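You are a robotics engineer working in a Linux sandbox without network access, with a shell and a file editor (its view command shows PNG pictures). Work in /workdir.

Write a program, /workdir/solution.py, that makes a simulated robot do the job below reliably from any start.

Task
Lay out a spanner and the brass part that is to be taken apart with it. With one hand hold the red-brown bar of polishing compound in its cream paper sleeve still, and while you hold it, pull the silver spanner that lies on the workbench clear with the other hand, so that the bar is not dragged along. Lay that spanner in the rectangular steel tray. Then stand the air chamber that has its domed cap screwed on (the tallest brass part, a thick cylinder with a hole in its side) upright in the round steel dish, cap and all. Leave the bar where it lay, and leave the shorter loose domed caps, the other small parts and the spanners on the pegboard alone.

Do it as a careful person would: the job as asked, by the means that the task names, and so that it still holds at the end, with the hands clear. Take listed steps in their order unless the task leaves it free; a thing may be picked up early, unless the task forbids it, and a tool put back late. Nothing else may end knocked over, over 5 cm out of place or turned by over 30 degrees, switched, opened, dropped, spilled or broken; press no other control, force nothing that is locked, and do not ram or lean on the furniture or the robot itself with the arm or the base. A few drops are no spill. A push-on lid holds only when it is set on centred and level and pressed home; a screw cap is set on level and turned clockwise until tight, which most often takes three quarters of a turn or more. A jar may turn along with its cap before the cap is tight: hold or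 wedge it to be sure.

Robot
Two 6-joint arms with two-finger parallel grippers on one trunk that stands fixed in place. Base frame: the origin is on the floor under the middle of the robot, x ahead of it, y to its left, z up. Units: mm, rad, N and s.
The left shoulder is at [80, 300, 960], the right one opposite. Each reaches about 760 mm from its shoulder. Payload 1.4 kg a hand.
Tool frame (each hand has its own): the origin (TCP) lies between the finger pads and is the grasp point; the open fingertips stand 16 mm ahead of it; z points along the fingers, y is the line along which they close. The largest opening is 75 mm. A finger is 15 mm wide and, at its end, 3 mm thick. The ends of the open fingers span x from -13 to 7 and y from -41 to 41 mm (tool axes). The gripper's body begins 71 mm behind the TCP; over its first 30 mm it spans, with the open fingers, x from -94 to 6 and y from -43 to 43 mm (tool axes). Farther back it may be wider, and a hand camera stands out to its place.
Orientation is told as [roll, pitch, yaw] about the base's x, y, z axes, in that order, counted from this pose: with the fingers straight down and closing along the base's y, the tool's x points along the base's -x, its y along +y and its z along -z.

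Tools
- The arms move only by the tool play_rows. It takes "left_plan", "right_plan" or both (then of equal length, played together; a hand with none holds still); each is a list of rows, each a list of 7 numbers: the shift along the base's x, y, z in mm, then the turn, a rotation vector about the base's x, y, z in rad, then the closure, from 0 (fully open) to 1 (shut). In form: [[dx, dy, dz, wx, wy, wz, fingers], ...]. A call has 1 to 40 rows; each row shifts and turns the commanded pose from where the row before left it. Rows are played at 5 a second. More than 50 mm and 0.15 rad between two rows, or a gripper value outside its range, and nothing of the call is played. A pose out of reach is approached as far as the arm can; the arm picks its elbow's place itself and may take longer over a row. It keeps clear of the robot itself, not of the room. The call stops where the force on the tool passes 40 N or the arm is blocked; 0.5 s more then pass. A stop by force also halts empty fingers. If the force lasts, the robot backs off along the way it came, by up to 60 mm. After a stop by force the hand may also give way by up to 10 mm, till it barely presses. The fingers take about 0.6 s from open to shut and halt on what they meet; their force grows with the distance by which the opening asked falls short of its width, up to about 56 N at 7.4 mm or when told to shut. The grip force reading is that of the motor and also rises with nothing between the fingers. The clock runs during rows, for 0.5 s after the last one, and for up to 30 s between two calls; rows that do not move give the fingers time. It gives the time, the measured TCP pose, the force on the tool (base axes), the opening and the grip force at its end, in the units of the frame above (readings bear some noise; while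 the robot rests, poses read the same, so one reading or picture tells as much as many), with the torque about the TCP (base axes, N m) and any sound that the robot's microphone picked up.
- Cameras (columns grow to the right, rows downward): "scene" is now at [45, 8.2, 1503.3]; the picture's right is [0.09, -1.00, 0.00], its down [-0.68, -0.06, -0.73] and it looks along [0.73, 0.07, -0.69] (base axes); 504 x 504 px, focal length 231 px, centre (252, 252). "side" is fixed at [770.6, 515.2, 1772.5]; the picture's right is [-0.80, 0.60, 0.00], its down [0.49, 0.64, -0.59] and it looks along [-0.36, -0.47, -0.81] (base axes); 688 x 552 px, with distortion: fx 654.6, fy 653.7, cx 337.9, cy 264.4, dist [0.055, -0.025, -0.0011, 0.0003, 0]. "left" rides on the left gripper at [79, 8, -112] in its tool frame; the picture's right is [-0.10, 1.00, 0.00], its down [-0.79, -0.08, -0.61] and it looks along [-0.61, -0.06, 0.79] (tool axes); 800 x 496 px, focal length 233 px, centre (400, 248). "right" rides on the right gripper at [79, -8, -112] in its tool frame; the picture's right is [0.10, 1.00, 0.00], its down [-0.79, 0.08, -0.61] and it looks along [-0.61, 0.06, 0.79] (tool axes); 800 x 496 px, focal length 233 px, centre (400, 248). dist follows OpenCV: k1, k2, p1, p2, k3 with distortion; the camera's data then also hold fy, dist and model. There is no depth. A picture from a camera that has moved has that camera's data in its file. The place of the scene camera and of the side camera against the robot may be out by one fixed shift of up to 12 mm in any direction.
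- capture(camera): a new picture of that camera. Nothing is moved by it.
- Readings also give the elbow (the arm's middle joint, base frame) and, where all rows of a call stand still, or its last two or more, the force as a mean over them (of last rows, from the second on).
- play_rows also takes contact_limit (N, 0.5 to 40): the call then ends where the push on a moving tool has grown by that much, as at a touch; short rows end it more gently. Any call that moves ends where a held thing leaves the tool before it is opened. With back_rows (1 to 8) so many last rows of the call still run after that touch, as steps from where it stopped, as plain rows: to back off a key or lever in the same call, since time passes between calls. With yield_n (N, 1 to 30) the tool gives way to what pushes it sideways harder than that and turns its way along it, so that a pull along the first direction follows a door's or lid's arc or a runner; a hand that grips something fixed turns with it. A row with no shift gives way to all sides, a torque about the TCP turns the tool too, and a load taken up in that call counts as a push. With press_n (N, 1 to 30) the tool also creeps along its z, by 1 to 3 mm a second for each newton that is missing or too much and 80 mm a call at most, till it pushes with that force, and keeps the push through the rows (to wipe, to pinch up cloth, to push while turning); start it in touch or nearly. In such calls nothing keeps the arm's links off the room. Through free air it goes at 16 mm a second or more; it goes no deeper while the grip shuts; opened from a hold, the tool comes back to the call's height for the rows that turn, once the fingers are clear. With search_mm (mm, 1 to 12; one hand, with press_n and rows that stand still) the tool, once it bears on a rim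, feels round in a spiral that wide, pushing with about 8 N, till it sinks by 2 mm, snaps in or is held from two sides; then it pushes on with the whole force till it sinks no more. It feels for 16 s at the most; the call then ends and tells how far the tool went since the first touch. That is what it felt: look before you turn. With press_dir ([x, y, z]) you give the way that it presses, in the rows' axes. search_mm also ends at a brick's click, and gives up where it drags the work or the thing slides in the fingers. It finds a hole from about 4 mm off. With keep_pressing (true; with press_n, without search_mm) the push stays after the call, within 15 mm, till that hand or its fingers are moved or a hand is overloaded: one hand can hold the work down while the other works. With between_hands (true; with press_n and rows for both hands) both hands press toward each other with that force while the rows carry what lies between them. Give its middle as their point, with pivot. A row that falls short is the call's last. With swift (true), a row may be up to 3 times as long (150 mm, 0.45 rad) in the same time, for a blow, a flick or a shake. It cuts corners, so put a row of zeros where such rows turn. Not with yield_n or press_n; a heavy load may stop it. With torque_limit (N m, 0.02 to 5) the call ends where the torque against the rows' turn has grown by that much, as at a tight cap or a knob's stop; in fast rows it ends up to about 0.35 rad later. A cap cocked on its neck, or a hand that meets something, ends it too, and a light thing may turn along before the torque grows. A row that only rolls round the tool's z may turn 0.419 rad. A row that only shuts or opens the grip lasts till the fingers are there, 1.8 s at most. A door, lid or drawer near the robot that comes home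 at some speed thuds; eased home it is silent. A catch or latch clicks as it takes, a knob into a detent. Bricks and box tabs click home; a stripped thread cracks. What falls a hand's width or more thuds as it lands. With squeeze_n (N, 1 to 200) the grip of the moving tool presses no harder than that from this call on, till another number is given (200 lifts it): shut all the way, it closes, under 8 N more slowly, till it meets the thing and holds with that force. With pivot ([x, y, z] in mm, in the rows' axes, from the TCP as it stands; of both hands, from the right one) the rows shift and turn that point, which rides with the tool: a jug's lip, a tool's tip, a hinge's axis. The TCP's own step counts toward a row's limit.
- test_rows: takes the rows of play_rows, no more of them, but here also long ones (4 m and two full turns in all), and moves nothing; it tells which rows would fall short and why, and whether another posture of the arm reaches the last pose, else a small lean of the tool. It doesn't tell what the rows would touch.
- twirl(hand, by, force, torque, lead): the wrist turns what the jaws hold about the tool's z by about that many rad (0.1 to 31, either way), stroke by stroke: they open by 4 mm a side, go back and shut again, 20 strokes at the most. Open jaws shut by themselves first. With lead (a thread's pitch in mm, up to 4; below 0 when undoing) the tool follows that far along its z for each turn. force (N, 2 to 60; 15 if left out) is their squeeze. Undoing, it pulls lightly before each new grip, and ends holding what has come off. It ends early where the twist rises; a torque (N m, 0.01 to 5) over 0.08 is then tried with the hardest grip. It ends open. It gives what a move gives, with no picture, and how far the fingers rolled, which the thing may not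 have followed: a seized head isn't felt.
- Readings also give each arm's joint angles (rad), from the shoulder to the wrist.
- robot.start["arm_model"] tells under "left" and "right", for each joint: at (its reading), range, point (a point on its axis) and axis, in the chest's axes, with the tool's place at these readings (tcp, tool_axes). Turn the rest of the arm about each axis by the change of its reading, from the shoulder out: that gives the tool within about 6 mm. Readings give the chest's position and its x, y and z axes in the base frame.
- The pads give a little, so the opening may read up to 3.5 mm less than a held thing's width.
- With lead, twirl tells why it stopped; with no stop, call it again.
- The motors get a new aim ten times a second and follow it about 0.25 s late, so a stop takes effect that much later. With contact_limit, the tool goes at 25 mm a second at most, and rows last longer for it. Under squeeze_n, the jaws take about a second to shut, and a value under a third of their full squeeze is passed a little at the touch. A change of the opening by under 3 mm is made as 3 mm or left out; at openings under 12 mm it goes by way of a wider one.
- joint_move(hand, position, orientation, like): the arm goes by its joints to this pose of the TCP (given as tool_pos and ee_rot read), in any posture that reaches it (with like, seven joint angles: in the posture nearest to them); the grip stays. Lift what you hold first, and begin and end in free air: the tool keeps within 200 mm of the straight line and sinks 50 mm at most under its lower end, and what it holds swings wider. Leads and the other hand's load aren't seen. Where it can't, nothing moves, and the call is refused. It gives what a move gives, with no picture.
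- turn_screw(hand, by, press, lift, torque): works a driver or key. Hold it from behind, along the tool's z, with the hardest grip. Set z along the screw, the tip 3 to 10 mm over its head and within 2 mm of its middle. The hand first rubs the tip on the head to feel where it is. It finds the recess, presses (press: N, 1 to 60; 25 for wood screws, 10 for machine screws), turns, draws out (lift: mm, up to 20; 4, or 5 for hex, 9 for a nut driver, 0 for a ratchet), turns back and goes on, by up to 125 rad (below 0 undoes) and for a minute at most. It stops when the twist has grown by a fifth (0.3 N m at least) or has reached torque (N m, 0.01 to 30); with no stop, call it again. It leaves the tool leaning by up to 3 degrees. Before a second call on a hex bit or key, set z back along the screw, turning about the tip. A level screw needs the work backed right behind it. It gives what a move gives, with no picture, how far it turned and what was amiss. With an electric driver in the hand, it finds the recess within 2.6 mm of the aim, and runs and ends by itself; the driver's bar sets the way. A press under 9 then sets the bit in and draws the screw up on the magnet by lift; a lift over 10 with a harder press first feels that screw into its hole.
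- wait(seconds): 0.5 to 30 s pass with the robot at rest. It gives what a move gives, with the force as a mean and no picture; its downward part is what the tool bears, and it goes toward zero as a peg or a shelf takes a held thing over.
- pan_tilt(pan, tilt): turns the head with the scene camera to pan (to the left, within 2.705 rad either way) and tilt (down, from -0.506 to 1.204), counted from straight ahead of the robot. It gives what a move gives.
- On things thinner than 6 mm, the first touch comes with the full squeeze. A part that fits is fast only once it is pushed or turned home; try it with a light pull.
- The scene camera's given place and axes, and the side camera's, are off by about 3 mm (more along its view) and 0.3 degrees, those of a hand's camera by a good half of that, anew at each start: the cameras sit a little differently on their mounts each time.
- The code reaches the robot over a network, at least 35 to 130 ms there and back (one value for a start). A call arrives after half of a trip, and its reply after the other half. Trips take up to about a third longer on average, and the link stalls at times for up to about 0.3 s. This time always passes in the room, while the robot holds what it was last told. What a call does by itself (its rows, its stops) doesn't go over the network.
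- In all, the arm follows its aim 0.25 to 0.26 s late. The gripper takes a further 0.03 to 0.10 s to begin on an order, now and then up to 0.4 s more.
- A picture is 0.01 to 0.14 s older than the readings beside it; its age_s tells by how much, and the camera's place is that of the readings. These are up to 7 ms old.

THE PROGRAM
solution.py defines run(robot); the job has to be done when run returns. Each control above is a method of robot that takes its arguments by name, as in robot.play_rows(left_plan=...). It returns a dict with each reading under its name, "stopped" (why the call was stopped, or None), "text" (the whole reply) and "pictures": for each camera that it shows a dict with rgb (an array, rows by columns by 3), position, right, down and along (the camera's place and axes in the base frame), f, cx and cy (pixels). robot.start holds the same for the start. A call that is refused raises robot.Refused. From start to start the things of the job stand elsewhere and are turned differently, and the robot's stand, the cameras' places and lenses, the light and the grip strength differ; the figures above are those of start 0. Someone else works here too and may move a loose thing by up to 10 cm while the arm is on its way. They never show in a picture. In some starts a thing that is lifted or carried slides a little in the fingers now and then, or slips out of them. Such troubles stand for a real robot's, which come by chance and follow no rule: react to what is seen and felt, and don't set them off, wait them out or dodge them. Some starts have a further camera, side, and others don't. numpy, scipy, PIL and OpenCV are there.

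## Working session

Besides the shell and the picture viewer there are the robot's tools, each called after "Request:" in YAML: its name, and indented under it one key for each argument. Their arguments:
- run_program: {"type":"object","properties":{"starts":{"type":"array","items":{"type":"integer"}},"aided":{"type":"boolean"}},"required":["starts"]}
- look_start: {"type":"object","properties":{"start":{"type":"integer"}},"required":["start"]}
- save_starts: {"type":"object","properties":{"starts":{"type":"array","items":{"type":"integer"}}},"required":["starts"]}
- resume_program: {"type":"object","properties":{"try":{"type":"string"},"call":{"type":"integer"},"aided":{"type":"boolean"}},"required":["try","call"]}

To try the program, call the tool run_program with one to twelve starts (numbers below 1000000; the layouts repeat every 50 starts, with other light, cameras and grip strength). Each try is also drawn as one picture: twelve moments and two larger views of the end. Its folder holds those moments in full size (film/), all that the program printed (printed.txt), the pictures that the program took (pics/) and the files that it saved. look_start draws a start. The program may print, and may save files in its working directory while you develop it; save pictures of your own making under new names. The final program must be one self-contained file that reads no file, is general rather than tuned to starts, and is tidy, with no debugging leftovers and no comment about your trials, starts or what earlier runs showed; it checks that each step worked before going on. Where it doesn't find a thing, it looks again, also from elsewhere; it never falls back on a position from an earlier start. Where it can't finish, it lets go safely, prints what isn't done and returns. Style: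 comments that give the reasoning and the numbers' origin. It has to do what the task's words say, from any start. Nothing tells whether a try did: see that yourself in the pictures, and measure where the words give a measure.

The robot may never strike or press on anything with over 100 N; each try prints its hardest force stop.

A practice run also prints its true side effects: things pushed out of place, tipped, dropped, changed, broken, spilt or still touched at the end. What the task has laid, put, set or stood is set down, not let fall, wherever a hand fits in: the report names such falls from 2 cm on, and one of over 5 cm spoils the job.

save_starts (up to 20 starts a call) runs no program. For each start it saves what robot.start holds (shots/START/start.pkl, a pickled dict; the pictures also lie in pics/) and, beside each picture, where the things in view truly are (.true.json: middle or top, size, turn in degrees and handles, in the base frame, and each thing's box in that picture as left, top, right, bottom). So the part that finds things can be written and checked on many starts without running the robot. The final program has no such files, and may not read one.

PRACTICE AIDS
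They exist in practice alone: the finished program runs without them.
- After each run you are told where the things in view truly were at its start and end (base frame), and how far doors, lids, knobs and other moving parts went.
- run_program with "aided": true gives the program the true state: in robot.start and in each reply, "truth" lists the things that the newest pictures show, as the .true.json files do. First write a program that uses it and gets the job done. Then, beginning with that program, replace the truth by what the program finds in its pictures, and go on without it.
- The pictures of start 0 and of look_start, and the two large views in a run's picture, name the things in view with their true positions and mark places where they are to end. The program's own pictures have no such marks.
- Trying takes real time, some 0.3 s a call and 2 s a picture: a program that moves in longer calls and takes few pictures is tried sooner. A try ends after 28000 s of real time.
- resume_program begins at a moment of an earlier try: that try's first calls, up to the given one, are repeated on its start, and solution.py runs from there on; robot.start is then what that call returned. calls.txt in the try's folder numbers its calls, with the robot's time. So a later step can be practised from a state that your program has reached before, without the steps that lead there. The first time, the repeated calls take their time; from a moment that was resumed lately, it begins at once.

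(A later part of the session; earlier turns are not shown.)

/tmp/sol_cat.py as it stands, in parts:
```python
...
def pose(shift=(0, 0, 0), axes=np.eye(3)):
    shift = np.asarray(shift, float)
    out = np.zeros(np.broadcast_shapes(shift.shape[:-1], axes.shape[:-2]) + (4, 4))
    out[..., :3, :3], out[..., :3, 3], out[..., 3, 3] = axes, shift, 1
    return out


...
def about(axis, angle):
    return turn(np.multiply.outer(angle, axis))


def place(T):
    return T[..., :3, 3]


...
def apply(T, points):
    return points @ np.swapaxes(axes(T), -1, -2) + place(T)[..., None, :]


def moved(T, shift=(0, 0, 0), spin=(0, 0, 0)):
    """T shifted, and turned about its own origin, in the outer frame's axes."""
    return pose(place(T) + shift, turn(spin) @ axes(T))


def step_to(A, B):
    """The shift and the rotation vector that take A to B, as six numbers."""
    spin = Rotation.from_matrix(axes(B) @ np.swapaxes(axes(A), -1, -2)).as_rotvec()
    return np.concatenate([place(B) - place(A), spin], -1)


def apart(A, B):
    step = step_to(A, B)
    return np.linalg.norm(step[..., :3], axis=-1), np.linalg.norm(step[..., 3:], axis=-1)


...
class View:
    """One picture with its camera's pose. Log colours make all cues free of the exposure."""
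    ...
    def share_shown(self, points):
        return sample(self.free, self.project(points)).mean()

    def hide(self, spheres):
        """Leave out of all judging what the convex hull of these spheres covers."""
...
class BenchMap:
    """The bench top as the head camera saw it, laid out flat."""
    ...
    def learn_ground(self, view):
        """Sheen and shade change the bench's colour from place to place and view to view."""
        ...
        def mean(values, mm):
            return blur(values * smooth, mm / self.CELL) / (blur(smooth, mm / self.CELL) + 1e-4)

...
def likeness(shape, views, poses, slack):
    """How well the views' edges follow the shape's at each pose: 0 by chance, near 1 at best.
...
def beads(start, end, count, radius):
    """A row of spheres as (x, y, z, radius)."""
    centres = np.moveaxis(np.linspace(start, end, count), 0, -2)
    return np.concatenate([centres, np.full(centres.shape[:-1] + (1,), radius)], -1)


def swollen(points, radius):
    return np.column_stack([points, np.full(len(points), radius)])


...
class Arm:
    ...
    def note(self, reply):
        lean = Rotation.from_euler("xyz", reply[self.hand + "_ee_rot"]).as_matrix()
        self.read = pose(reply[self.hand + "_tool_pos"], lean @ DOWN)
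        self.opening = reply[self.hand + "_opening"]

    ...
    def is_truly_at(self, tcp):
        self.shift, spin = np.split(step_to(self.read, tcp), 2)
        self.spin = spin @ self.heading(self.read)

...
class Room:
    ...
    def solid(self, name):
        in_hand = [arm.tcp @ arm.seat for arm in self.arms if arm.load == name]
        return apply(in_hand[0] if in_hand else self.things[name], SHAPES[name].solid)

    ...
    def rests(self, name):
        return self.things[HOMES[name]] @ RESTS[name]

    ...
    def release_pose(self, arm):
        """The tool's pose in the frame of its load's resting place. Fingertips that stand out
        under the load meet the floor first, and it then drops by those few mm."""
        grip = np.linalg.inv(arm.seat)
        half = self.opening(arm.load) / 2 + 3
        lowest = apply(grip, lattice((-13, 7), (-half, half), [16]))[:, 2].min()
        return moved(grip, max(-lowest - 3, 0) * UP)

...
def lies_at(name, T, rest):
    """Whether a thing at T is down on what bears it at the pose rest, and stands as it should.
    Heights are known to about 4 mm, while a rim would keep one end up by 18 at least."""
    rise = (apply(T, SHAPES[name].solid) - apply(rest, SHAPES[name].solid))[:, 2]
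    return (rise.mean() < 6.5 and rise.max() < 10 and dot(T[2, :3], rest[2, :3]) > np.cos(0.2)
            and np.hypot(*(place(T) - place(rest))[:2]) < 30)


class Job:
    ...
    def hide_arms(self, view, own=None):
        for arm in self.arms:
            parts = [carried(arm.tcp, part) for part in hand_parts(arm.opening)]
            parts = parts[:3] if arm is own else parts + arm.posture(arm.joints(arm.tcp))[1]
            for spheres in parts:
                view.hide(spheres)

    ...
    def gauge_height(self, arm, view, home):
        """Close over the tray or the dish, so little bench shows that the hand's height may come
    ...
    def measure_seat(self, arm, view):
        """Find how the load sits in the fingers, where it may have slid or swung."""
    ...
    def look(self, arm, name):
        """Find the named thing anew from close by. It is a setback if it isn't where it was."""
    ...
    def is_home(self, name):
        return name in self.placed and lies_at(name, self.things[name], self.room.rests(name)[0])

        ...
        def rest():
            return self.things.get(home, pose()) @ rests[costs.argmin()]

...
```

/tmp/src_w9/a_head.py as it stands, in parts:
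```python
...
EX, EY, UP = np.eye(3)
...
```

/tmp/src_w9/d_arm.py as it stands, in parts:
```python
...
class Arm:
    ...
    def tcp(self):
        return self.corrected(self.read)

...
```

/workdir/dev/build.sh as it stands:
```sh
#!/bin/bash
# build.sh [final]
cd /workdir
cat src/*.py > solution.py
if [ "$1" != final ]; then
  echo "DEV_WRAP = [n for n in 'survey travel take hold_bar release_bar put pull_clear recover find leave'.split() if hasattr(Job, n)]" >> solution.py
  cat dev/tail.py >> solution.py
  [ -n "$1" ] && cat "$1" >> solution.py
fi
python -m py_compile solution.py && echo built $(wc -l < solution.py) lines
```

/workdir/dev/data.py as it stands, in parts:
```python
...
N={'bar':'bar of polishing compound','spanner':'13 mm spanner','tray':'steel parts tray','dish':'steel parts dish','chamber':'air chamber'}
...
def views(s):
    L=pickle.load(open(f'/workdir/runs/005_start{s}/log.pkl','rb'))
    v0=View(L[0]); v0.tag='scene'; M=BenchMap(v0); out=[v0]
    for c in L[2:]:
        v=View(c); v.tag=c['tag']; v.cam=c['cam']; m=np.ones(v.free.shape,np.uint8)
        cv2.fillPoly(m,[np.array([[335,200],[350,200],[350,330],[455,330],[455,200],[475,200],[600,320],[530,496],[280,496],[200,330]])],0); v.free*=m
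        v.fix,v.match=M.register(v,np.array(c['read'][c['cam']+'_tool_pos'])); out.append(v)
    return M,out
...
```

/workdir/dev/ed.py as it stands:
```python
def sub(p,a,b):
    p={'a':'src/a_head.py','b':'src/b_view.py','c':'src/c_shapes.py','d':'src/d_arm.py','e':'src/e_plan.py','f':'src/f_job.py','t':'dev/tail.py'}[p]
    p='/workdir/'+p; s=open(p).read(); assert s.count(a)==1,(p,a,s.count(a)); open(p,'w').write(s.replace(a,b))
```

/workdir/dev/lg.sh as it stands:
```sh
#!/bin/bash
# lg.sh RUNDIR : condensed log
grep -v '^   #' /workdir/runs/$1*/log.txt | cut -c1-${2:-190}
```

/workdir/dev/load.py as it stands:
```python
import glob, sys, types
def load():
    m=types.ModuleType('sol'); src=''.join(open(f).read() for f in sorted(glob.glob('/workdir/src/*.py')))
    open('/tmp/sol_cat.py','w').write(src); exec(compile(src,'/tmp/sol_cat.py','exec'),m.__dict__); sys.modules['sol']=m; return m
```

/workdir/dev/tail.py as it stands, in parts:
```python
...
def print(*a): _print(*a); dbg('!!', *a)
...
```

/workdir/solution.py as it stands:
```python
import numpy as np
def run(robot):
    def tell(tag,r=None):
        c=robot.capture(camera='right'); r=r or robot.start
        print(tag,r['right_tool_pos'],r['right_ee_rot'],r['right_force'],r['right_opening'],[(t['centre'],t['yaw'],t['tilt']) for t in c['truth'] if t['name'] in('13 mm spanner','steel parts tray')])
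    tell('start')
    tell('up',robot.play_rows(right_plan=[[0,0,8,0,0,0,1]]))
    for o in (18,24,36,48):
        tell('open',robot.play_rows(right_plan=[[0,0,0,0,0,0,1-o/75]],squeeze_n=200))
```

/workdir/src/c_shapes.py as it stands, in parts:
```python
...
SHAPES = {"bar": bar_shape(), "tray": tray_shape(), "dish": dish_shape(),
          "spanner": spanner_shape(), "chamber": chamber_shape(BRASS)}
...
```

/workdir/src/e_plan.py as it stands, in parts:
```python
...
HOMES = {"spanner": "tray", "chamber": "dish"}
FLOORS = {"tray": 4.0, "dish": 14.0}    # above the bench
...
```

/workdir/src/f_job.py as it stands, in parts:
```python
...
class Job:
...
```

Request:
resume_program:
  try: "032_start38"
  call: 59
  aided: true

```text
start 38: the program ran to its end; ended at 97 s after 11 calls; force stops 0; side effects: compound bar is still touched; picture: runs/033_start38/film.png
truly, at the start (base frame, mm): bar of polishing compound middle [596.0, 63.0, 893.0], turned 25.0 degrees; 13 mm spanner middle [414.0, -35.0, 884.0], turned 41.0 degrees; parts tray top [488.0, -340.0, 884.0], turned 110.0 degrees; air chamber middle [550.0, 190.0, 901.0], turned -90.0 degrees; dish top [541.0, 381.0, 894.0], turned 18.0 degrees; steel parts tray middle [488.0, -340.0, 891.0], turned 110.0 degrees; steel parts dish middle [541.0, 381.0, 901.0], turned 18.0 degrees; domed cap middle [550.0, 190.0, 942.0], turned -90.0 degrees; threaded pipe nipple middle [638.0, 248.0, 886.0], turned -77.0 degrees; threaded pipe nipple middle [643.0, 236.0, 886.0], turned -77.0 degrees; threaded pipe nipple middle [649.0, 224.0, 886.0], turned -77.0 degrees; threaded pipe nipple middle [652.0, 210.0, 886.0], turned -81.0 degrees; threaded pipe nipple middle [653.0, 197.0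, 886.0], turned -81.0 degrees; tin of wax middle [630.0, -470.0, 891.0], turned -90.0 degrees; lid of the wax tin middle [630.0, -470.0, 900.0], turned -90.0 degrees; vent button middle [670.0, -335.0, 912.0], slid to -0.0 (shut 0.0, open 4.0)
truly, at the end (base frame, mm): bar of polishing compound middle [600.0, 58.0, 894.0], turned 24.0 degrees; 13 mm spanner middle [491.0, -341.0, 896.0], turned -35.0 degrees; parts tray top [488.0, -340.0, 884.0], turned 110.0 degrees; air chamber middle [550.0, 190.0, 901.0], turned -90.0 degrees; dish top [541.0, 381.0, 894.0], turned 18.0 degrees; steel parts tray middle [488.0, -340.0, 891.0], turned 110.0 degrees; knurled ring nut middle [708.0, 79.0, 884.0], turned -90.0 degrees; threaded pipe nipple middle [670.0, 148.0, 886.0], turned -80.0 degrees; burner tube middle [713.0, 64.0, 886.0], turned -94.0 degrees; burner tube middle [712.0, 52.0, 886.0], turned -94.0 degrees; knurled ring nut middle [709.0, 94.0, 884.0], turned -90.0 degrees; burner tube middle [706.0, 24.0, 886.0], turned 74.0 degrees; burner tube middle [712.0, 39.0, 886.0], turned -95.0 degrees; knurled ring nut middle [709.0, 110.0, 884.0], turned -90.0 degrees; short burner tube middle [702.0, 10.0, 886.0], turned 82.0 degrees; threaded pipe nipple middle [662.0, 159.0, 886.0], turned -79.0 degrees
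truly, parts that move: vent button slides from 0 (shut) to 4 (open) mm: -0 at the start, -0 to -0 on the way, -0 at the end; sealing pad slides from 0 (shut) to 13 (open) mm: -0 at the start, -0 to -0 on the way, -0 at the end; hand pump slides from 0 (shut) to 40 (open) mm: -0 at the start, -0 to -0 on the way, -0 at the end; clamp ram slides from 0 (shut) to 32 (open) mm: 0 at the start, 0 to 0 on the way, 0 at the end; clamp lever turns from 0 (shut) to 90 (open) degrees: 0 at the start, 0 to 0 on the way, 0 at the end
start [480.3, -331.3, 912.3] [0.054, -0.493, -0.726] [1.6, 0.4, 7.9] 12.3 [([492.0, -339.0, 897.0], -38.0, 6), ([488.0, -340.0, 891.0], 110.0, 0)]
up [480.3, -330.9, 912.8] [0.054, -0.494, -0.724] [-4.4, -0.8, 2.5] 12.3 [([492.0, -339.0, 897.0], -38.0, 6), ([488.0, -340.0, 891.0], 110.0, 0)]
open [480.3, -331.2, 913.5] [0.054, -0.496, -0.726] [-1.9, -0.2, -1.1] 18.5 [([491.0, -340.0, 896.0], -38.0, 21), ([488.0, -340.0, 891.0], 110.0, 0)]
open [480.5, -331.2, 913.6] [0.054, -0.496, -0.728] [-0.3, 0.2, 0.7] 24.4 [([491.0, -341.0, 896.0], -37.0, 34), ([488.0, -340.0, 891.0], 110.0, 0)]
open [480.5, -331.2, 913.7] [0.056, -0.496, -0.726] [5.5, 0.8, 0.5] 36.4 [([491.0, -342.0, 895.0], -36.0, 48), ([488.0, -340.0, 891.0], 110.0, 0)]
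open [480.5, -331.1, 913.5] [0.054, -0.496, -0.726] [0.7, -0.5, 1.6] 48.4 [([491.0, -341.0, 896.0], -35.0, 49), ([488.0, -340.0, 891.0], 110.0, 0)]
```

```bash
cd /workdir && dev/build.sh
```

```text
built 1911 lines
```

Request:
run_program:
  starts: [38,34]
  aided: true

```text
start 38: the program ran to its end; ended at 172 s after 111 calls; force stops 0; side effects: none; picture: runs/034_start38/film.png
truly, at the start (base frame, mm): bar of polishing compound middle [596.0, 63.0, 893.0], turned 25.0 degrees; 13 mm spanner middle [414.0, -35.0, 884.0], turned 41.0 degrees; parts tray top [488.0, -340.0, 884.0], turned 110.0 degrees; air chamber middle [550.0, 190.0, 901.0], turned -90.0 degrees; dish top [541.0, 381.0, 894.0], turned 18.0 degrees; steel parts tray middle [488.0, -340.0, 891.0], turned 110.0 degrees; steel parts dish middle [541.0, 381.0, 901.0], turned 18.0 degrees; domed cap middle [550.0, 190.0, 942.0], turned -90.0 degrees; threaded pipe nipple middle [638.0, 248.0, 886.0], turned -77.0 degrees; threaded pipe nipple middle [643.0, 236.0, 886.0], turned -77.0 degrees; threaded pipe nipple middle [649.0, 224.0, 886.0], turned -77.0 degrees; threaded pipe nipple middle [652.0, 210.0, 886.0], turned -81.0 degrees; threaded pipe nipple middle [653.0, 197.0, 886.0], turned -81.0 degrees; tin of wax middle [630.0, -470.0, 891.0], turned -90.0 degrees; lid of the wax tin middle [630.0, -470.0, 900.0], turned -90.0 degrees; vent button middle [670.0, -335.0, 912.0], slid to -0.0 (shut 0.0, open 4.0)
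truly, at the end (base frame, mm): bar of polishing compound middle [598.0, 59.0, 893.0], turned 24.0 degrees; 13 mm spanner middle [487.0, -339.0, 888.0], turned -38.0 degrees; parts tray top [489.0, -340.0, 884.0], turned 111.0 degrees; air chamber middle [543.0, 382.0, 915.0], turned 13.0 degrees; dish top [541.0, 381.0, 894.0], turned 18.0 degrees; domed cap middle [543.0, 382.0, 956.0], turned 13.0 degrees; steel parts tray middle [489.0, -340.0, 891.0], turned 111.0 degrees; steel parts dish middle [541.0, 381.0, 901.0], turned 18.0 degrees; clamp ram middle [690.0, -280.0, 1050.0], slid to 0.0 (shut 0.0, open 32.0); clamp lever middle [710.0, -258.0, 1090.0], turned to 0.0 degrees (shut 0.0, open 90.0); hand pump middle [680.0, -380.0, 1003.0], slid to -0.0 (shut 0.0, open 40.0); sealing pad middle [690.0, -280.0, 983.0], slid to -0.0 (shut 0.0, open 13.0); threaded pipe nipple middle [638.0, 248.0, 886.0], turned -77.0 degrees; vent button middle [670.0, -335.0, 912.0], slid to -0.0 (shut 0.0, open 4.0); threaded pipe nipple middle [643.0, 236.0, 886.0], turned -77.0 degrees; threaded pipe nipple middle [649.0, 224.0, 886.0], turned -77.0 degrees
truly, parts that move: vent button slides from 0 (shut) to 4 (open) mm: -0 at the start, -0 to -0 on the way, -0 at the end; sealing pad slides from 0 (shut) to 13 (open) mm: -0 at the start, -0 to -0 on the way, -0 at the end; hand pump slides from 0 (shut) to 40 (open) mm: -0 at the start, -0 to -0 on the way, -0 at the end; clamp ram slides from 0 (shut) to 32 (open) mm: 0 at the start, 0 to 0 on the way, 0 at the end; clamp lever turns from 0 (shut) to 90 (open) degrees: 0 at the start, 0 to 0 on the way, 0 at the end
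Done: the spanner lies in the tray and the chamber stands in the dish.

start 34: the program ran to its end; ended at 280 s after 161 calls; force stops 0; side effects: none; picture: runs/034_start34/film.png
truly, at the start (base frame, mm): bar of polishing compound middle [608.0, 66.0, 893.0], turned -103.0 degrees; 13 mm spanner middle [476.0, 114.0, 884.0], turned -121.0 degrees; parts tray top [546.0, -253.0, 884.0], turned -150.0 degrees; air chamber middle [600.0, 240.0, 901.0], turned -90.0 degrees; dish top [527.0, 443.0, 894.0], turned 113.0 degrees; steel parts tray middle [546.0, -253.0, 891.0], turned -150.0 degrees; steel parts dish middle [527.0, 443.0, 901.0], turned 113.0 degrees; domed cap middle [600.0, 240.0, 942.0], turned -90.0 degrees; threaded pipe nipple middle [688.0, 298.0, 886.0], turned -77.0 degrees; threaded pipe nipple middle [693.0, 286.0, 886.0], turned -77.0 degrees; threaded pipe nipple middle [699.0, 274.0, 886.0], turned -77.0 degrees; tin of wax middle [680.0, -420.0, 891.0], turned -90.0 degrees; lid of the wax tin middle [680.0, -420.0, 900.0], turned -90.0 degrees; threaded pipe nipple middle [702.0, 260.0, 886.0], turned -81.0 degrees; threaded pipe nipple middle [703.0, 247.0, 886.0], turned -81.0 degrees; threaded pipe nipple middle [709.0, 235.0, 886.0], turned -79.0 degrees
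truly, at the end (base frame, mm): bar of polishing compound middle [615.0, 63.0, 893.0], turned -103.0 degrees; 13 mm spanner middle [548.0, -254.0, 888.0], turned 179.0 degrees; parts tray top [545.0, -253.0, 884.0], turned -151.0 degrees; air chamber middle [536.0, 441.0, 915.0], turned -140.0 degrees; dish top [527.0, 443.0, 894.0], turned 113.0 degrees; domed cap middle [536.0, 441.0, 956.0], turned -140.0 degrees; steel parts tray middle [545.0, -253.0, 891.0], turned -151.0 degrees; steel parts dish middle [527.0, 443.0, 901.0], turned 113.0 degrees; clamp ram middle [740.0, -230.0, 1050.0], slid to 0.0 (shut 0.0, open 32.0); hand pump middle [730.0, -330.0, 1003.0], slid to -0.0 (shut 0.0, open 40.0); clamp lever middle [760.0, -208.0, 1090.0], turned to 0.0 degrees (shut 0.0, open 90.0); sealing pad middle [740.0, -230.0, 983.0], slid to -0.0 (shut 0.0, open 13.0); threaded pipe nipple middle [688.0, 298.0, 886.0], turned -77.0 degrees; threaded pipe nipple middle [693.0, 286.0, 886.0], turned -77.0 degrees; threaded pipe nipple middle [699.0, 274.0, 886.0], turned -77.0 degrees; vent button middle [720.0, -285.0, 912.0], slid to -0.0 (shut 0.0, open 4.0)
truly, parts that move: vent button slides from 0 (shut) to 4 (open) mm: -0 at the start, -0 to -0 on the way, -0 at the end; hand pump slides from 0 (shut) to 40 (open) mm: -0 at the start, -0 to -0 on the way, -0 at the end; sealing pad slides from 0 (shut) to 13 (open) mm: -0 at the start, -0 to -0 on the way, -0 at the end; clamp ram slides from 0 (shut) to 32 (open) mm: 0 at the start, 0 to 0 on the way, 0 at the end; clamp lever turns from 0 (shut) to 90 (open) degrees: 0 at the start, 0 to 0 on the way, 0 at the end
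Trying again: the spanner has not come to rest.
Trying again: the chamber has slipped out.
Done: the spanner lies in the tray and the chamber stands in the dish.
```

```bash
cd /workdir && dev/lg.sh 034_start38 175 | sed -n '/take left bar/,/gripped/p; /put right/,/release_bar/p'; dev/lg.sh 034_start34 175 | sed -n '/take left bar/,/gripped/p; /put right/,/release_bar/p' | grep -v MISSING
```

```text
  25s take left bar 552
  grip u24 z20 yaw-0 tilt-6 pitch40
  31s travel left [596.7  53.  960.6]
  view #13 l m0.82 [  8.4  -1.4 -12.8] [ 1.2  4.3 -0.4]
  look bar [606.3  50.9 880. ] y25 t0 edge 0.69 col 1.00 free 1.00 true [596.  63. 893.] y25 t0
  descended to +33.7 (until 24), off line 4.6
  view #17 l m0.81 [  9.7  -3.4 -13.7] [ 1.3  4.2 -0.5]
  look bar [606.3  50.  880. ] y25 t0 edge 0.58 col 0.94 free 1.00 true [596.  63. 893.] y25 t0
  descended to -3.2 (until -12), off line 1.0
  gripped 38.1
  90s put right
  view #46 r m0.70 [  9.8 -15.5  -8. ] [-1.3  2.3  1.2] load spanner [ 421.9 -163.6  920.1] y40 t1 sc 0.53 slip [ 0.7 -2.3 -0.1] 1 true [ 410. -149.  925.] y42 t1
  92s travel right [ 486.6 -344.1  948.7]
  view #48 r m0.89 [  9.4 -11.1  -9.1] [-1.   2.9  1.3] load spanner [ 498.6 -346.6  940.9] y-39 t1 sc 0.60 slip [ 0.9 -1.9 -0.2] 1 true [ 489. -331.  947.] y-37 t0
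  look tray [ 497.7 -354.1  880. ] y110 t0 edge 0.78 col 1.00 free 0.81 true [ 488. -340.  891.] y110 t0
  descended to +29.6 (until 30), off line 0.8
  view #52 r m0.88 [  9.6 -11.2  -8.9] [-1.   2.8  1.3] load spanner [ 499.1 -354.8  913.9] y-40 t1 sc 0.51 slip [ 0.4 -1.9 -0.1] 1 true [ 489. -339.  920.] y-39 t0
  look tray [ 497.8 -354.1  880. ] y110 t0 edge 0.78 col 1.00 free 0.78 true [ 488. -340.  891.] y110 t0
  descended to -3.0 (until -15), off line 0.4
  view #59 r m0.83 [  9.5 -11.   -6.4] [-1.   2.8  1.3] load spanner [ 497.4 -354.1  883.6] y-40 t0 sc 0.17 slip [ 0.4 -1.9 -0.1] 1 true [ 487. -339.  888.] y-38 t1
  view #64 r m0.87 [  8.9 -13.1  -9.4] [-1.1  2.8  1. ]
  look spanner [ 497.1 -352.1  884. ] y-39 t0 edge 0.46 col 0.86 free 0.76 true [ 487. -339.  888.] y-38 t1
 139s travel right [ 430. -300. 1100.]
 143s release_bar 
  65s take left bar 108
  grip u-48 z27 yaw180 tilt-24 pitch-0
  85s travel left [579.9 108.2 966.6]
  view #13 l m0.68 [-7.5 -3.5 -2.5] [-0.9  0.6  0.3]
  look bar [601.1  57.1 880. ] y-103 t0 edge 0.75 col 1.00 free 0.90 true [608.  66. 893.] y-103 t0
  descended to +22.8 (until 24), off line 2.7
  view #18 l m0.72 [-6.1 -2.7 -3.6] [-1.1  0.4  0. ]
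  look bar [601.8  57.8 880. ] y-103 t0 edge 0.69 col 0.98 free 0.89 true [608.  66. 893.] y-103 t0
  descended to -2.3 (until -12), off line 0.3
  gripped 41.7
 157s put right
  view #50 r m0.47 [ -9.4 -11.1  -4. ] [ 0.1  2.  -1. ] load spanner [469.1 108.7 921.8] y-121 t1 sc 0.40 slip [-0.3 -0.6  0.1] 0 true [478. 115. 922.] y-120 t1
 159s travel right [ 527.9 -284.   947.8]
  view #52 r m0.45 [ -4.6 -12.6  -1.1] [ 1.4  0.4 -0.2] load spanner [ 545.3 -260.   956.7] y-119 t5 sc 0.42 slip [-3.3 -0.6  1.8] -2 true [ 546. -253.  959.] y-119 t3
  look tray [ 541.9 -264.9  880. ] y31 t0 edge 0.69 col 0.78 free 0.66 true [ 546. -253.  891.] y-150 t0
  descended to +30.2 (until 30), off line 0.8
  view #57 r m0.41 [ -5.9 -12.   -1.4] [ 1.3 -0.5 -0.4] load spanner [ 539.5 -266.7  913.3] y-119 t2 sc 0.44 slip [-1.2 -0.3  1.4] -0 true [ 543. -258.  917.] y-119 t3
  look tray [ 540.5 -264.9  880. ] y31 t0 edge 0.60 col 0.66 free 0.70 true [ 546. -253.  891.] y-150 t0
  descended to +9.4 (until -15), off line 6.4
  view #64 r m0.46 [  1.9 -13.8  -2.6] [ 2.4 -0.5  1.3] load spanner [ 553.6 -262.6  893.9] y-117 t4 sc -0.00 slip [-1.2 -0.3  1.4] -0 true [ 550. -254.  897.] y-119 t6
!! Trying again: the spanner has not come to rest.
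 209s recover spanner the spanner has not 
 216s find 
  view #70 r m0.45 [ -4.5 -11.7  -2.2] [ 1.4  0.1 -0.3] load spanner [ 549.1 -260.4  928.7] y-119 t3 sc 0.28 slip [-0.8  0.   3.1] 5 true [ 551. -254.  932.] y-119 t5
  found tray [ 542. -264.  880.] y30 t0 edge 0.60 score 0.51 true [ 546. -253.  891.] y-150 t0
  found dish [519.8 433.9 880. ] y0 t0 edge 0.33 score 0.28 true [527. 443. 901.] y113 t0
 220s put right
  view #71 r m0.44 [ -5.2 -11.6  -2. ] [ 1.3  0.1 -0.5] load spanner [ 548.2 -261.2  929.3] y-119 t3 sc 0.29 slip [-0.4 -0.1  2.3] 5 true [ 551. -254.  932.] y-119 t5
 225s travel right [ 514.4 -264.   947.2]
  view #73 r m0.74 [ -6.  -13.   -4.7] [1.2 0.4 0.1] load spanner [ 540.1 -263.9  935.5] y-178 t2 sc 0.37 slip [0.5 0.2 2.5] 6 true [ 542. -254.  940.] y-179 t4
  look tray [ 540. -264.  880.] y30 t0 edge 0.68 col 1.00 free 0.71 true [ 546. -253.  891.] y-150 t0
  descended to +30.9 (until 30), off line 0.7
  view #77 r m0.66 [ -5.7 -10.7  -4.7] [1.2 0.2 0.2] load spanner [ 539.2 -261.8  915. ] y-180 t0 sc 0.38 slip [ 1.3 -0.4  2.3] 7 true [ 541. -252.  920.] y180 t2
  look tray [ 540.  -263.3  880. ] y29 t0 edge 0.66 col 0.78 free 0.64 true [ 546. -253.  891.] y-150 t0
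  descended to -2.5 (until -15), off line 4.8
  view #85 r m0.59 [ -4.8 -12.2  -2.4] [1.2 0.1 0.3] load spanner [ 546.  -264.5  884.6] y179 t2 sc 0.00 slip [ 1.3 -0.4  2.3] 7 true [ 548. -254.  888.] y179 t1
  view #90 r m0.71 [ -5.1 -12.7  -5. ] [1.2 0.2 0.1]
  look spanner [ 541.2 -263.6  884. ] y179 t0 edge 0.51 col 0.51 free 0.73 true [ 548. -254.  888.] y179 t1
 271s travel right [ 430. -300. 1100.]
 275s release_bar 
```

```bash
cd /workdir && python - <<'E'
import cv2,numpy as np
ims=[cv2.resize(cv2.imread(f'/workdir/runs/034_start{s}/v{n:03d}.png')[0:340,200:600],None,fx=1.3,fy=1.3) for s,n in ((34,64),(34,85),(38,59))]
cv2.imwrite('/tmp/o.png',np.hstack(ims))
E
sed -n '/view #57/,/view #64/p;/view #77/,/view #85/p' runs/034_start34/log.txt | grep '^   #' | cut -c1-100
```

```text
   #58 r n2 d[0.7 1.1 0. ] -> [ 532.8 -275.3  929.1] F[-1.   0.8  0.3] op13.1 g36  
   #59 r n3 d[  0.5   0.1 -15. ] -> [ 536.  -275.6  913.6] F[-3.3  0.6  0.2] op12.9 g36  
   #60 r n2 d[-2.7  0.4 -7.2] -> [ 536.7 -275.2  910.2] F[3.9 0.5 1.9] op12.9 g35  
   #61 r n2 d[-3.4 -0.  -5.5] -> [ 536.5 -274.7  909.8] F[ 4.2 -1.7  3.8] op12.9 g35  
   #62 r n2 d[ 0.   0.  -5.3] -> [ 537.  -273.5  909.3] F[ 4.4 -0.9  4.3] op13.1 g35  
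   #63 r n2 d[ 0.   0.  -5.1] -> [ 539.  -272.3  908.6] F[ 4.4 -0.3  7.2] op13.1 g35  
   #78 r n3 d[  0.8  -1.  -15.5] -> [ 520.3 -251.5  918.9] F[-0.2  0.1  1.5] op13.1 g35  
   #79 r n2 d[-0.9  0.  -8.6] -> [ 519.6 -251.4  910.8] F[-1.   0.1  0.4] op13.1 g35  
   #80 r n2 d[-0.2 -0.1 -5. ] -> [ 520.3 -251.8  906.5] F[0.7 0.4 0.9] op13.1 g36  
   #81 r n2 d[-0.9  0.3 -5. ] -> [ 520.1 -252.5  902.4] F[-3.6  0.4 -0.2] op13.1 g36  
   #82 r n2 d[-0.7  1.  -5. ] -> [ 521.  -250.8  900.1] F[ 0.7 -1.3  1.8] op13.1 g36  
   #83 r n2 d[-1.6 -0.7 -5. ] -> [ 521.7 -252.   899.8] F[-1.1 -0.1  2.5] op13.1 g35  
   #84 r n2 d[ 0.  0. -5.] -> [ 524.2 -251.3  899.3] F[-0.4 -0.5  3.4] op13.1 g35  
```

View /tmp/o.png

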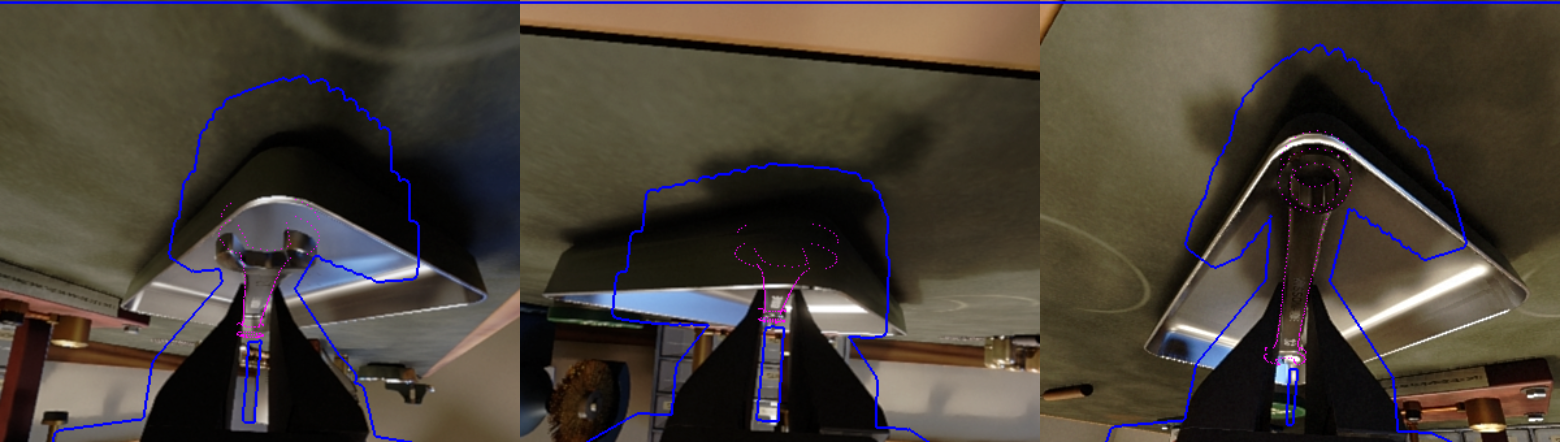

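```bash
cd /workdir/dev && cat > e_tmp.py <<'E'
from ed import sub
sub('f','''            for sphere in swollen(self.room.solid(other)[nearer], 6):
                view.hide(sphere[None])
''','''            # The points of a wall stand 4 mm apart, in tiers of about 12 mm.
            for point in self.room.solid(other)[nearer]:
                view.hide(beads(point - UP, point - 12 * UP, 2, 2))
''')
sub('e','''# fits only along a diagonal.
RESTS = {"spanner": pose(FLOORS["tray"] * UP, about(UP, np.radians([30, -30, 150, -150]))),
''','''# fits only along a diagonal, 2 mm off centre to leave its head as much room as its ring.
RESTS = {"spanner": (pose(FLOORS["tray"] * UP, about(UP, np.radians([30, -30, 150, -150])))
                     @ pose(-2 * EX)),
''')
E
python e_tmp.py; cat > t_rest2.py <<'E'
# post-descent views: seat measured anew, against the true tilt
from data import *
import re,sys
np.set_printoptions(precision=1,suppress=True,linewidth=200)
for d in sorted(sum([glob.glob('/workdir/runs/'+p+'*') for p in sys.argv[2:]],[])):
    if not glob.glob(d+'/views.pkl') or not glob.glob(d+'/calls.pkl'): continue
    L=[l for l in open(d+'/log.txt').read().split('\n') if not l.startswith('   #')]; want=[]
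    for i,l in enumerate(L[:-3]):
        m=re.match(r'  view #(\d+) (\w) .* load (\w+) .* true',L[i+1])
        if '(until -15)' in l and m and m[3]==sys.argv[1] and re.match('  look (tray|dish)',L[i-1]):
            k=re.match(r'  view #(\d+)',L[i+2]); want.append((int(re.match(r'  view #(\d+)',L[i-2])[1]),int(m[1]),k and int(k[1]),m[2],m[3]))
    if not want: continue
    C=pickle.load(open(d+'/calls.pkl','rb')); V={v['n']:v for v in pickle.load(open(d+'/views.pkl','rb'))}
    def true(n,name):
        for i in range(n,-1,-1):
            for t in C[i][2].get('truth') or []:
                if t['name']==N[name]: return t
    class R: start=C[0][2]
    sc=next(c[2] for c in C if c[0]=='capture'); B=BenchMap(View(sc['pictures']['scene']))
    for n0,n1,n2,h,load in want:
        job=Job(R()); job.lost=set(); job.touched={load}; home=HOMES[load]; arm=job.arms[h=='r']; job.things[home]=V[n0]['found'][0]; s='%s %d'%(d[-12:],n1); job.things[load]=V[n0]['held'][1]
        for n in (n1,n2):
            if n not in V: continue
            arm.note(C[n][2] if 'left_opening' in C[n][2] else C[n-1][2]); arm.is_truly_at(V[n]['tcp'])
            v=View(next(iter(C[n][2]['pictures'].values()))); v.camera=V[n]['camera']; B.learn_ground(v)
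            if n==n1:
                arm.load=load; arm.first_seat=arm.seat=np.linalg.inv(V[n0]['tcp'])@V[n0]['held'][1]; job.measure_seat(arm,v)
                st=step_to(arm.first_seat,arm.seat); T=arm.tcp@arm.seat
                s+=' sh%.2f sc%.2f %s sw%.0f'%(v.share_shown(apply(T,SHAPES[load].points)),likeness(SHAPES[load],[v],T[None],.3)[0],st[:3].round(),np.degrees(st[4])); v.hide(swollen(job.room.solid(load),0))
            job.hide_arms(v,arm); job.gauge_height(arm,v,home)
            if n==n1:
                T=arm.tcp@arm.seat; rests=job.room.rests(load); rest=rests[apart(T,rests)[1].argmin()]; tg=rest@job.room.release_pose(arm)@arm.seat
                rise=(apply(T,SHAPES[load].solid)-apply(tg,SHAPES[load].solid))[:,2]; t=true(n,load)
                s+=' r%.1f %.1f %s z%.0f t%d'%(rise.mean(),rise.max(),'ok' if lies_at(load,T,tg) else 'NO',t['centre'][2],t['tilt'])
                job.things[load]=moved(rest,(place(T)-place(rest))*(1,1,0)); arm.load=None
            else:
                job.hand_view=lambda a:v
                try: job.look(arm,load); job.placed={load}; s+=' | %s e%.2f %s'%(place(np.linalg.inv(rest)@job.things[load]).round(),likeness(SHAPES[load],[v],job.things[load][None],.25)[0],'' if job.is_home(load) else 'NOTHOME')
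                except Setback as e: s+=' | SETBACK '+str(e)
        print(s,flush=True)
E
export OMP_NUM_THREADS=1 OPENBLAS_NUM_THREADS=1; (python t_rest2.py spanner 01 020 021 022 023 > /tmp/r1.txt 2>&1 & python t_rest2.py spanner 024 025 026 027 028 029 03 > /tmp/r2.txt 2>&1; wait); cat /tmp/r1.txt /tmp/r2.txt | sed 's/  */ /g; s/_start/ /; s/\. / /g; s/\.\]/]/g; s/\[ /[/g; s/^s*\///; s/-0 /0 /g; s/-0\]/0]/g'
```

```text
012 12 97 sh0.59 sc0.51 [-4 -1 7] sw1 r1.9 2.3 ok z889 t1 | [-3 -1 0] e0.59 
013 0 57 sh0.36 sc0.28 [0 0 0] sw0 r2.9 3.2 ok z888 t2 | [7 -2 0] e0.44 
013 10 59 sh0.48 sc0.43 [-8 2 12] sw-6 r10.5 21.3 NO z897 t7
013 10 80 sh0.45 sc0.26 [0 0 0] sw0 r-1.1 1.4 ok z888 t1 | [-1 2 0] e0.45 
013 17 95 sh0.58 sc0.46 [3 1 -1] sw2 r-0.1 1.5 ok z888 t1 | [2 -1 0] e0.39 
013 23 83 sh0.37 sc0.27 [0 0 0] sw0 r1.1 2.2 ok z888 t1 | [3 0 0] e0.64 
014 51 85 sh0.51 sc0.41 [1 0 0] sw0 r-0.3 0.9 ok z888 t1 | [2 -2 0] e0.37 
014 54 104 sh0.57 sc0.46 [0 0 0] sw-1 r-3.5 -2.1 ok z888 t1 | [1 1 0] e0.49 
014 55 75 sh0.32 sc0.18 [0 0 0] sw0 r-2.1 -1.7 ok z888 t1 | [2 6 0] e0.46 
014 57 54 sh0.56 sc0.42 [0 1 0] sw0 r0.7 0.8 ok z888 t1 | [5 2 0] e0.51 
014 61 74 sh0.54 sc0.42 [-1 0 2] sw2 r-0.1 0.1 ok z888 t1 | [-1 1 0] e0.41 
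016 14 61 sh0.57 sc0.58 [0 0 1] sw1 r-0.6 -0.5 ok z888 t1 | [1 0 0] e0.63 
016 15 57 sh0.52 sc0.43 [0 0 0] sw0 r0.3 1.7 ok z888 t0 | [1 2 0] e0.40 
016 52 56 sh0.52 sc0.51 [0 0 0] sw2 r-1.0 1.0 ok z888 t1 | [3 0 0] e0.47 
016 58 56 sh0.30 sc0.14 [0 0 0] sw0 r-4.1 -3.2 ok z888 t1 | [4 2 0] e0.42 
017 102 64 sh0.59 sc0.52 [0 0 0] sw2 r-1.4 0.1 ok z888 t1 | [2 1 0] e0.41 
017 18 60 sh0.60 sc0.43 [0 0 0] sw2 r-2.0 -1.3 ok z888 t1 | [6 1 0] e0.47 
017 56 84 sh0.49 sc0.46 [0 0 0] sw0 r-2.1 -1.9 ok z888 t1 | [1 4 0] e0.53 
017 66 60 sh0.09 sc0.00 [0 0 0] sw0 r-0.3 2.0 ok z888 t1 | [-9 13 0] e0.35 
020 19 55 sh0.54 sc0.45 [0 0 0] sw0 r-1.3 -1.1 ok z888 t1 | [0 1 0] e0.64 
020 21 54 sh0.53 sc0.50 [-1 2 0] sw-1 r-2.4 -1.9 ok z888 t1 | [4 3 0] e0.62 
020 53 58 sh0.56 sc0.54 [0 0 0] sw1 r-1.2 -1.0 ok z888 t1 | [1 0 0] e0.56 
022 22 89 sh0.22 sc0.05 [0 0 0] sw0 r1.2 3.7 ok z888 t1 | [5 -3 0] e0.42 
022 24 60 sh0.55 sc0.59 [1 0 0] sw0 r-0.1 0.4 ok z888 t1 | [0 0 0] e0.64 
022 25 61 sh0.49 sc0.29 [-2 0 1] sw0 r1.8 5.9 ok z888 t1 | [3 0 0] e0.46 
022 26 65 sh0.52 sc0.53 [-5 0 5] sw1 r-2.7 -2.0 ok z888 t1 | [1 -2 0] e0.50 
022 27 85 sh0.57 sc0.47 [-1 -1 0] sw1 r-1.4 -1.3 ok z888 t1 | [-5 0 0] e0.58 
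022 28 59 sh0.56 sc0.44 [-1 0 0] sw1 r0.2 0.7 ok z888 t1 | [-4 1 0] e0.43 
023 200 64 sh0.35 sc0.19 [0 0 0] sw0 r2.6 3.8 ok z888 t1 | [4 -3 0] e0.50 
023 202 57 sh0.52 sc0.39 [1 -1 -1] sw0 r3.7 6.2 ok z888 t1 | [3 -1 0] e0.45 
023 212 108 sh0.35 sc0.21 [0 0 0] sw0 r-1.1 0.8 ok z888 t1 | [7 -2 0] e0.48 
023 217 99 sh0.65 sc0.42 [1 1 -1] sw1 r0.3 1.1 ok z888 t1 | [2 0 0] e0.31 
024 207 75 sh0.34 sc0.24 [0 0 0] sw0 r-1.0 -0.8 ok z888 t1 | [3 1 0] e0.51 
025 209 140 sh0.43 sc0.51 [0 0 0] sw0 r1.3 2.2 ok z888 t1 | [-2 -2 0] e0.64 
025 211 99 sh0.52 sc0.53 [1 0 1] sw1 r0.8 1.1 ok z888 t1 | [4 0 0] e0.47 
025 214 193 sh0.55 sc0.66 [0 0 1] sw-1 r-0.3 1.4 ok z888 t1 | [1 -2 0] e0.55 
026 210 91 sh0.43 sc0.30 [0 0 0] sw0 r0.6 2.0 ok z888 t4
026 210 112 sh0.59 sc0.41 [-29 1 22] sw-6 r13.7 24.4 NO z898 t6
026 210 194 sh0.70 sc0.59 [0 -1 0] sw0 r2.7 3.5 ok z894 t2 | [3 2 0] e0.57 
026 223 83 sh0.53 sc0.47 [0 1 0] sw1 r0.5 1.9 ok z888 t1 | [4 1 0] e0.55 
026 250 165 sh0.27 sc0.23 [0 0 0] sw0 r-1.1 -0.2 ok z888 t1 | [7 2 0] e0.44 
026 260 100 sh0.31 sc0.03 [0 0 0] sw0 r-1.0 1.4 ok z888 t1 | [-12 -2 0] e0.51 
027 209 90 sh0.62 sc0.61 [0 0 0] sw0 r2.0 2.3 ok z891 t1 | [3 3 0] e0.56 
027 213 95 sh0.57 sc0.42 [0 -1 0] sw0 r1.5 3.8 ok z892 t3 | [3 -1 0] e0.48 
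028 204 75 sh0.57 sc0.44 [1 0 1] sw7 r4.1 15.4 NO z898 t6
028 204 96 sh0.54 sc0.41 [4 0 -1] sw7 r6.9 18.2 NO z898 t6 | [12 5 0] e0.49 
028 210 107 sh0.47 sc0.49 [0 0 0] sw1 r-0.9 -0.4 ok z888 t1 | [0 0 0] e0.53 
028 214 80 sh0.49 sc0.38 [-2 1 1] sw1 r-1.8 -1.6 ok z888 t1 | [-3 -2 0] e0.53 
028 218 80 sh0.50 sc0.48 [0 1 0] sw0 r-0.3 -0.0 ok z894 t1 | [-7 3 0] e0.56 
028 219 158 sh0.58 sc0.48 [0 0 0] sw0 r-0.1 0.2 ok z888 t1 | [3 -1 0] e0.62 
028 221 111 sh0.44 sc0.11 [0 0 0] sw0 r8.3 11.2 NO z897 t10
028 221 168 sh0.65 sc0.61 [0 0 1] sw0 r0.5 0.9 ok z888 t1 | [0 0 0] e0.63 
029 204 102 sh0.47 sc0.36 [0 1 0] sw1 r0.2 0.4 ok z890 t2 | [3 -7 0] e0.49 
029 206 80 sh0.60 sc0.56 [0 0 0] sw0 r1.5 3.0 ok z889 t2 | [7 -5 0] e0.54 
029 219 130 sh0.62 sc0.59 [0 0 0] sw0 r0.1 0.6 ok z888 t1 | [5 -2 0] e0.56 
029 221 80 sh0.54 sc0.51 [0 0 1] sw0 r-1.3 -0.7 ok z888 t1 | [2 0 0] e0.58 
029 254 81 sh0.41 sc0.27 [0 0 0] sw0 r-1.7 -1.4 ok z888 t1 | [4 0 0] e0.49 
030 203 104 sh0.62 sc0.58 [0 0 0] sw1 r-1.8 -1.3 ok z888 t1 | [-2 -1 0] e0.55 
034 34 64 sh0.36 sc-0.00 [0 0 0] sw0 r10.4 15.3 NO z897 t6
034 34 85 sh0.30 sc0.08 [0 0 0] sw0 r-1.2 1.0 ok z888 t1 | [-14 -3 0] e0.51 
034 38 59 sh0.51 sc0.37 [-2 -1 1] sw-1 r-0.4 1.9 ok z888 t1 | [0 0 0] e0.48 
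```

```bash
cd /workdir; ls; ls dev; cat dev/build.sh; wc -l src/*.py
```

```text
__pycache__
dev
pics
runs
shots
solution.py
src
start0
__pycache__
a_.py
build.sh
cache
core.py
data.py
e_tmp.py
ed.py
fallen.py
finds.py
fit_ch.py
fit_sp.py
held.py
kin.py
lg.sh
load.py
mem.py
mk_finds.py
mont.py
reg.py
replay.py
states.py
sum.sh
summ.py
surveys.py
t_109.py
t_22.py
t_53.py
t_58.py
t_all.py
t_bare.py
t_berth.py
t_bright.py
t_ch.py
t_change.py
t_clut.py
t_det.py
t_drop.py
t_fallen.py
t_finds.py
t_fix.py
t_intray.py
t_intray2.py
t_look.py
t_look2.py
t_look3.py
t_look4.py
t_path.py
t_path20.py
t_plan.py
t_reg.py
t_rest.py
t_rest2.py
t_rim.py
t_seat.py
t_seat2.py
t_seat3.py
t_self.py
t_self2.py
t_stats.py
t_stats2.py
t_topple.py
t_touch.py
t_tray.py
t_tray2.py
t_trayz.py
t_wall.py
t_zstat.py
tail.py
viz.py
vs.py
x_1.py
x_2.py
x_3.py
x_chamber.py
x_drop_common.py
x_moved.py
x_truth_chamber.py
#!/bin/bash
# build.sh [final]
cd /workdir
cat src/*.py > solution.py
if [ "$1" != final ]; then
  echo "DEV_WRAP = [n for n in 'survey travel take hold_bar release_bar put pull_clear recover find leave'.split() if hasattr(Job, n)]" >> solution.py
  cat dev/tail.py >> solution.py
  [ -n "$1" ] && cat "$1" >> solution.py
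fi
python -m py_compile solution.py && echo built $(wc -l < solution.py) lines
  109 src/a_head.py
  246 src/b_view.py
  329 src/c_shapes.py
  212 src/d_arm.py
  423 src/e_plan.py
  470 src/f_job.py
 1789 total
```

```bash
cd /workdir; cat dev/t_rest2.py; ls runs 2>/dev/null | tail -20
```

```text
# post-descent views: seat measured anew, against the true tilt
from data import *
import re,sys
np.set_printoptions(precision=1,suppress=True,linewidth=200)
for d in sorted(sum([glob.glob('/workdir/runs/'+p+'*') for p in sys.argv[2:]],[])):
    if not glob.glob(d+'/views.pkl') or not glob.glob(d+'/calls.pkl'): continue
    L=[l for l in open(d+'/log.txt').read().split('\n') if not l.startswith('   #')]; want=[]
    for i,l in enumerate(L[:-3]):
        m=re.match(r'  view #(\d+) (\w) .* load (\w+) .* true',L[i+1])
        if '(until -15)' in l and m and m[3]==sys.argv[1] and re.match('  look (tray|dish)',L[i-1]):
            k=re.match(r'  view #(\d+)',L[i+2]); want.append((int(re.match(r'  view #(\d+)',L[i-2])[1]),int(m[1]),k and int(k[1]),m[2],m[3]))
    if not want: continue
    C=pickle.load(open(d+'/calls.pkl','rb')); V={v['n']:v for v in pickle.load(open(d+'/views.pkl','rb'))}
    def true(n,name):
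        for i in range(n,-1,-1):
            for t in C[i][2].get('truth') or []:
                if t['name']==N[name]: return t
    class R: start=C[0][2]
    sc=next(c[2] for c in C if c[0]=='capture'); B=BenchMap(View(sc['pictures']['scene']))
    for n0,n1,n2,h,load in want:
        job=Job(R()); job.lost=set(); job.touched={load}; home=HOMES[load]; arm=job.arms[h=='r']; job.things[home]=V[n0]['found'][0]; s='%s %d'%(d[-12:],n1); job.things[load]=V[n0]['held'][1]
        for n in (n1,n2):
            if n not in V: continue
            arm.note(C[n][2] if 'left_opening' in C[n][2] else C[n-1][2]); arm.is_truly_at(V[n]['tcp'])
            v=View(next(iter(C[n][2]['pictures'].values()))); v.camera=V[n]['camera']; B.learn_ground(v)
            if n==n1:
                arm.load=load; arm.first_seat=arm.seat=np.linalg.inv(V[n0]['tcp'])@V[n0]['held'][1]; job.measure_seat(arm,v)
                st=step_to(arm.first_seat,arm.seat); T=arm.tcp@arm.seat
                s+=' sh%.2f sc%.2f %s sw%.0f'%(v.share_shown(apply(T,SHAPES[load].points)),likeness(SHAPES[load],[v],T[None],.3)[0],st[:3].round(),np.degrees(st[4])); v.hide(swollen(job.room.solid(load),0))
            job.hide_arms(v,arm); job.gauge_height(arm,v,home)
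            if n==n1:
                T=arm.tcp@arm.seat; rests=job.room.rests(load); rest=rests[apart(T,rests)[1].argmin()]; tg=rest@job.room.release_pose(arm)@arm.seat
                rise=(apply(T,SHAPES[load].solid)-apply(tg,SHAPES[load].solid))[:,2]; t=true(n,load)
                s+=' r%.1f %.1f %s z%.0f t%d'%(rise.mean(),rise.max(),'ok' if lies_at(load,T,tg) else 'NO',t['centre'][2],t['tilt'])
                job.things[load]=moved(rest,(place(T)-place(rest))*(1,1,0)); arm.load=None
            else:
                job.hand_view=lambda a:v
                try: job.look(arm,load); job.placed={load}; s+=' | %s e%.2f %s'%(place(np.linalg.inv(rest)@job.things[load]).round(),likeness(SHAPES[load],[v],job.things[load][None],.25)[0],'' if job.is_home(load) else 'NOTHOME')
                except Setback as e: s+=' | SETBACK '+str(e)
        print(s,flush=True)
028_start221
029_start203
029_start204
029_start206
029_start219
029_start221
029_start254
030_start203
031_start30
031_start31
031_start32
031_start33
031_start34
032_start35
032_start36
032_start38
032_start39
033_start38
034_start34
034_start38
```

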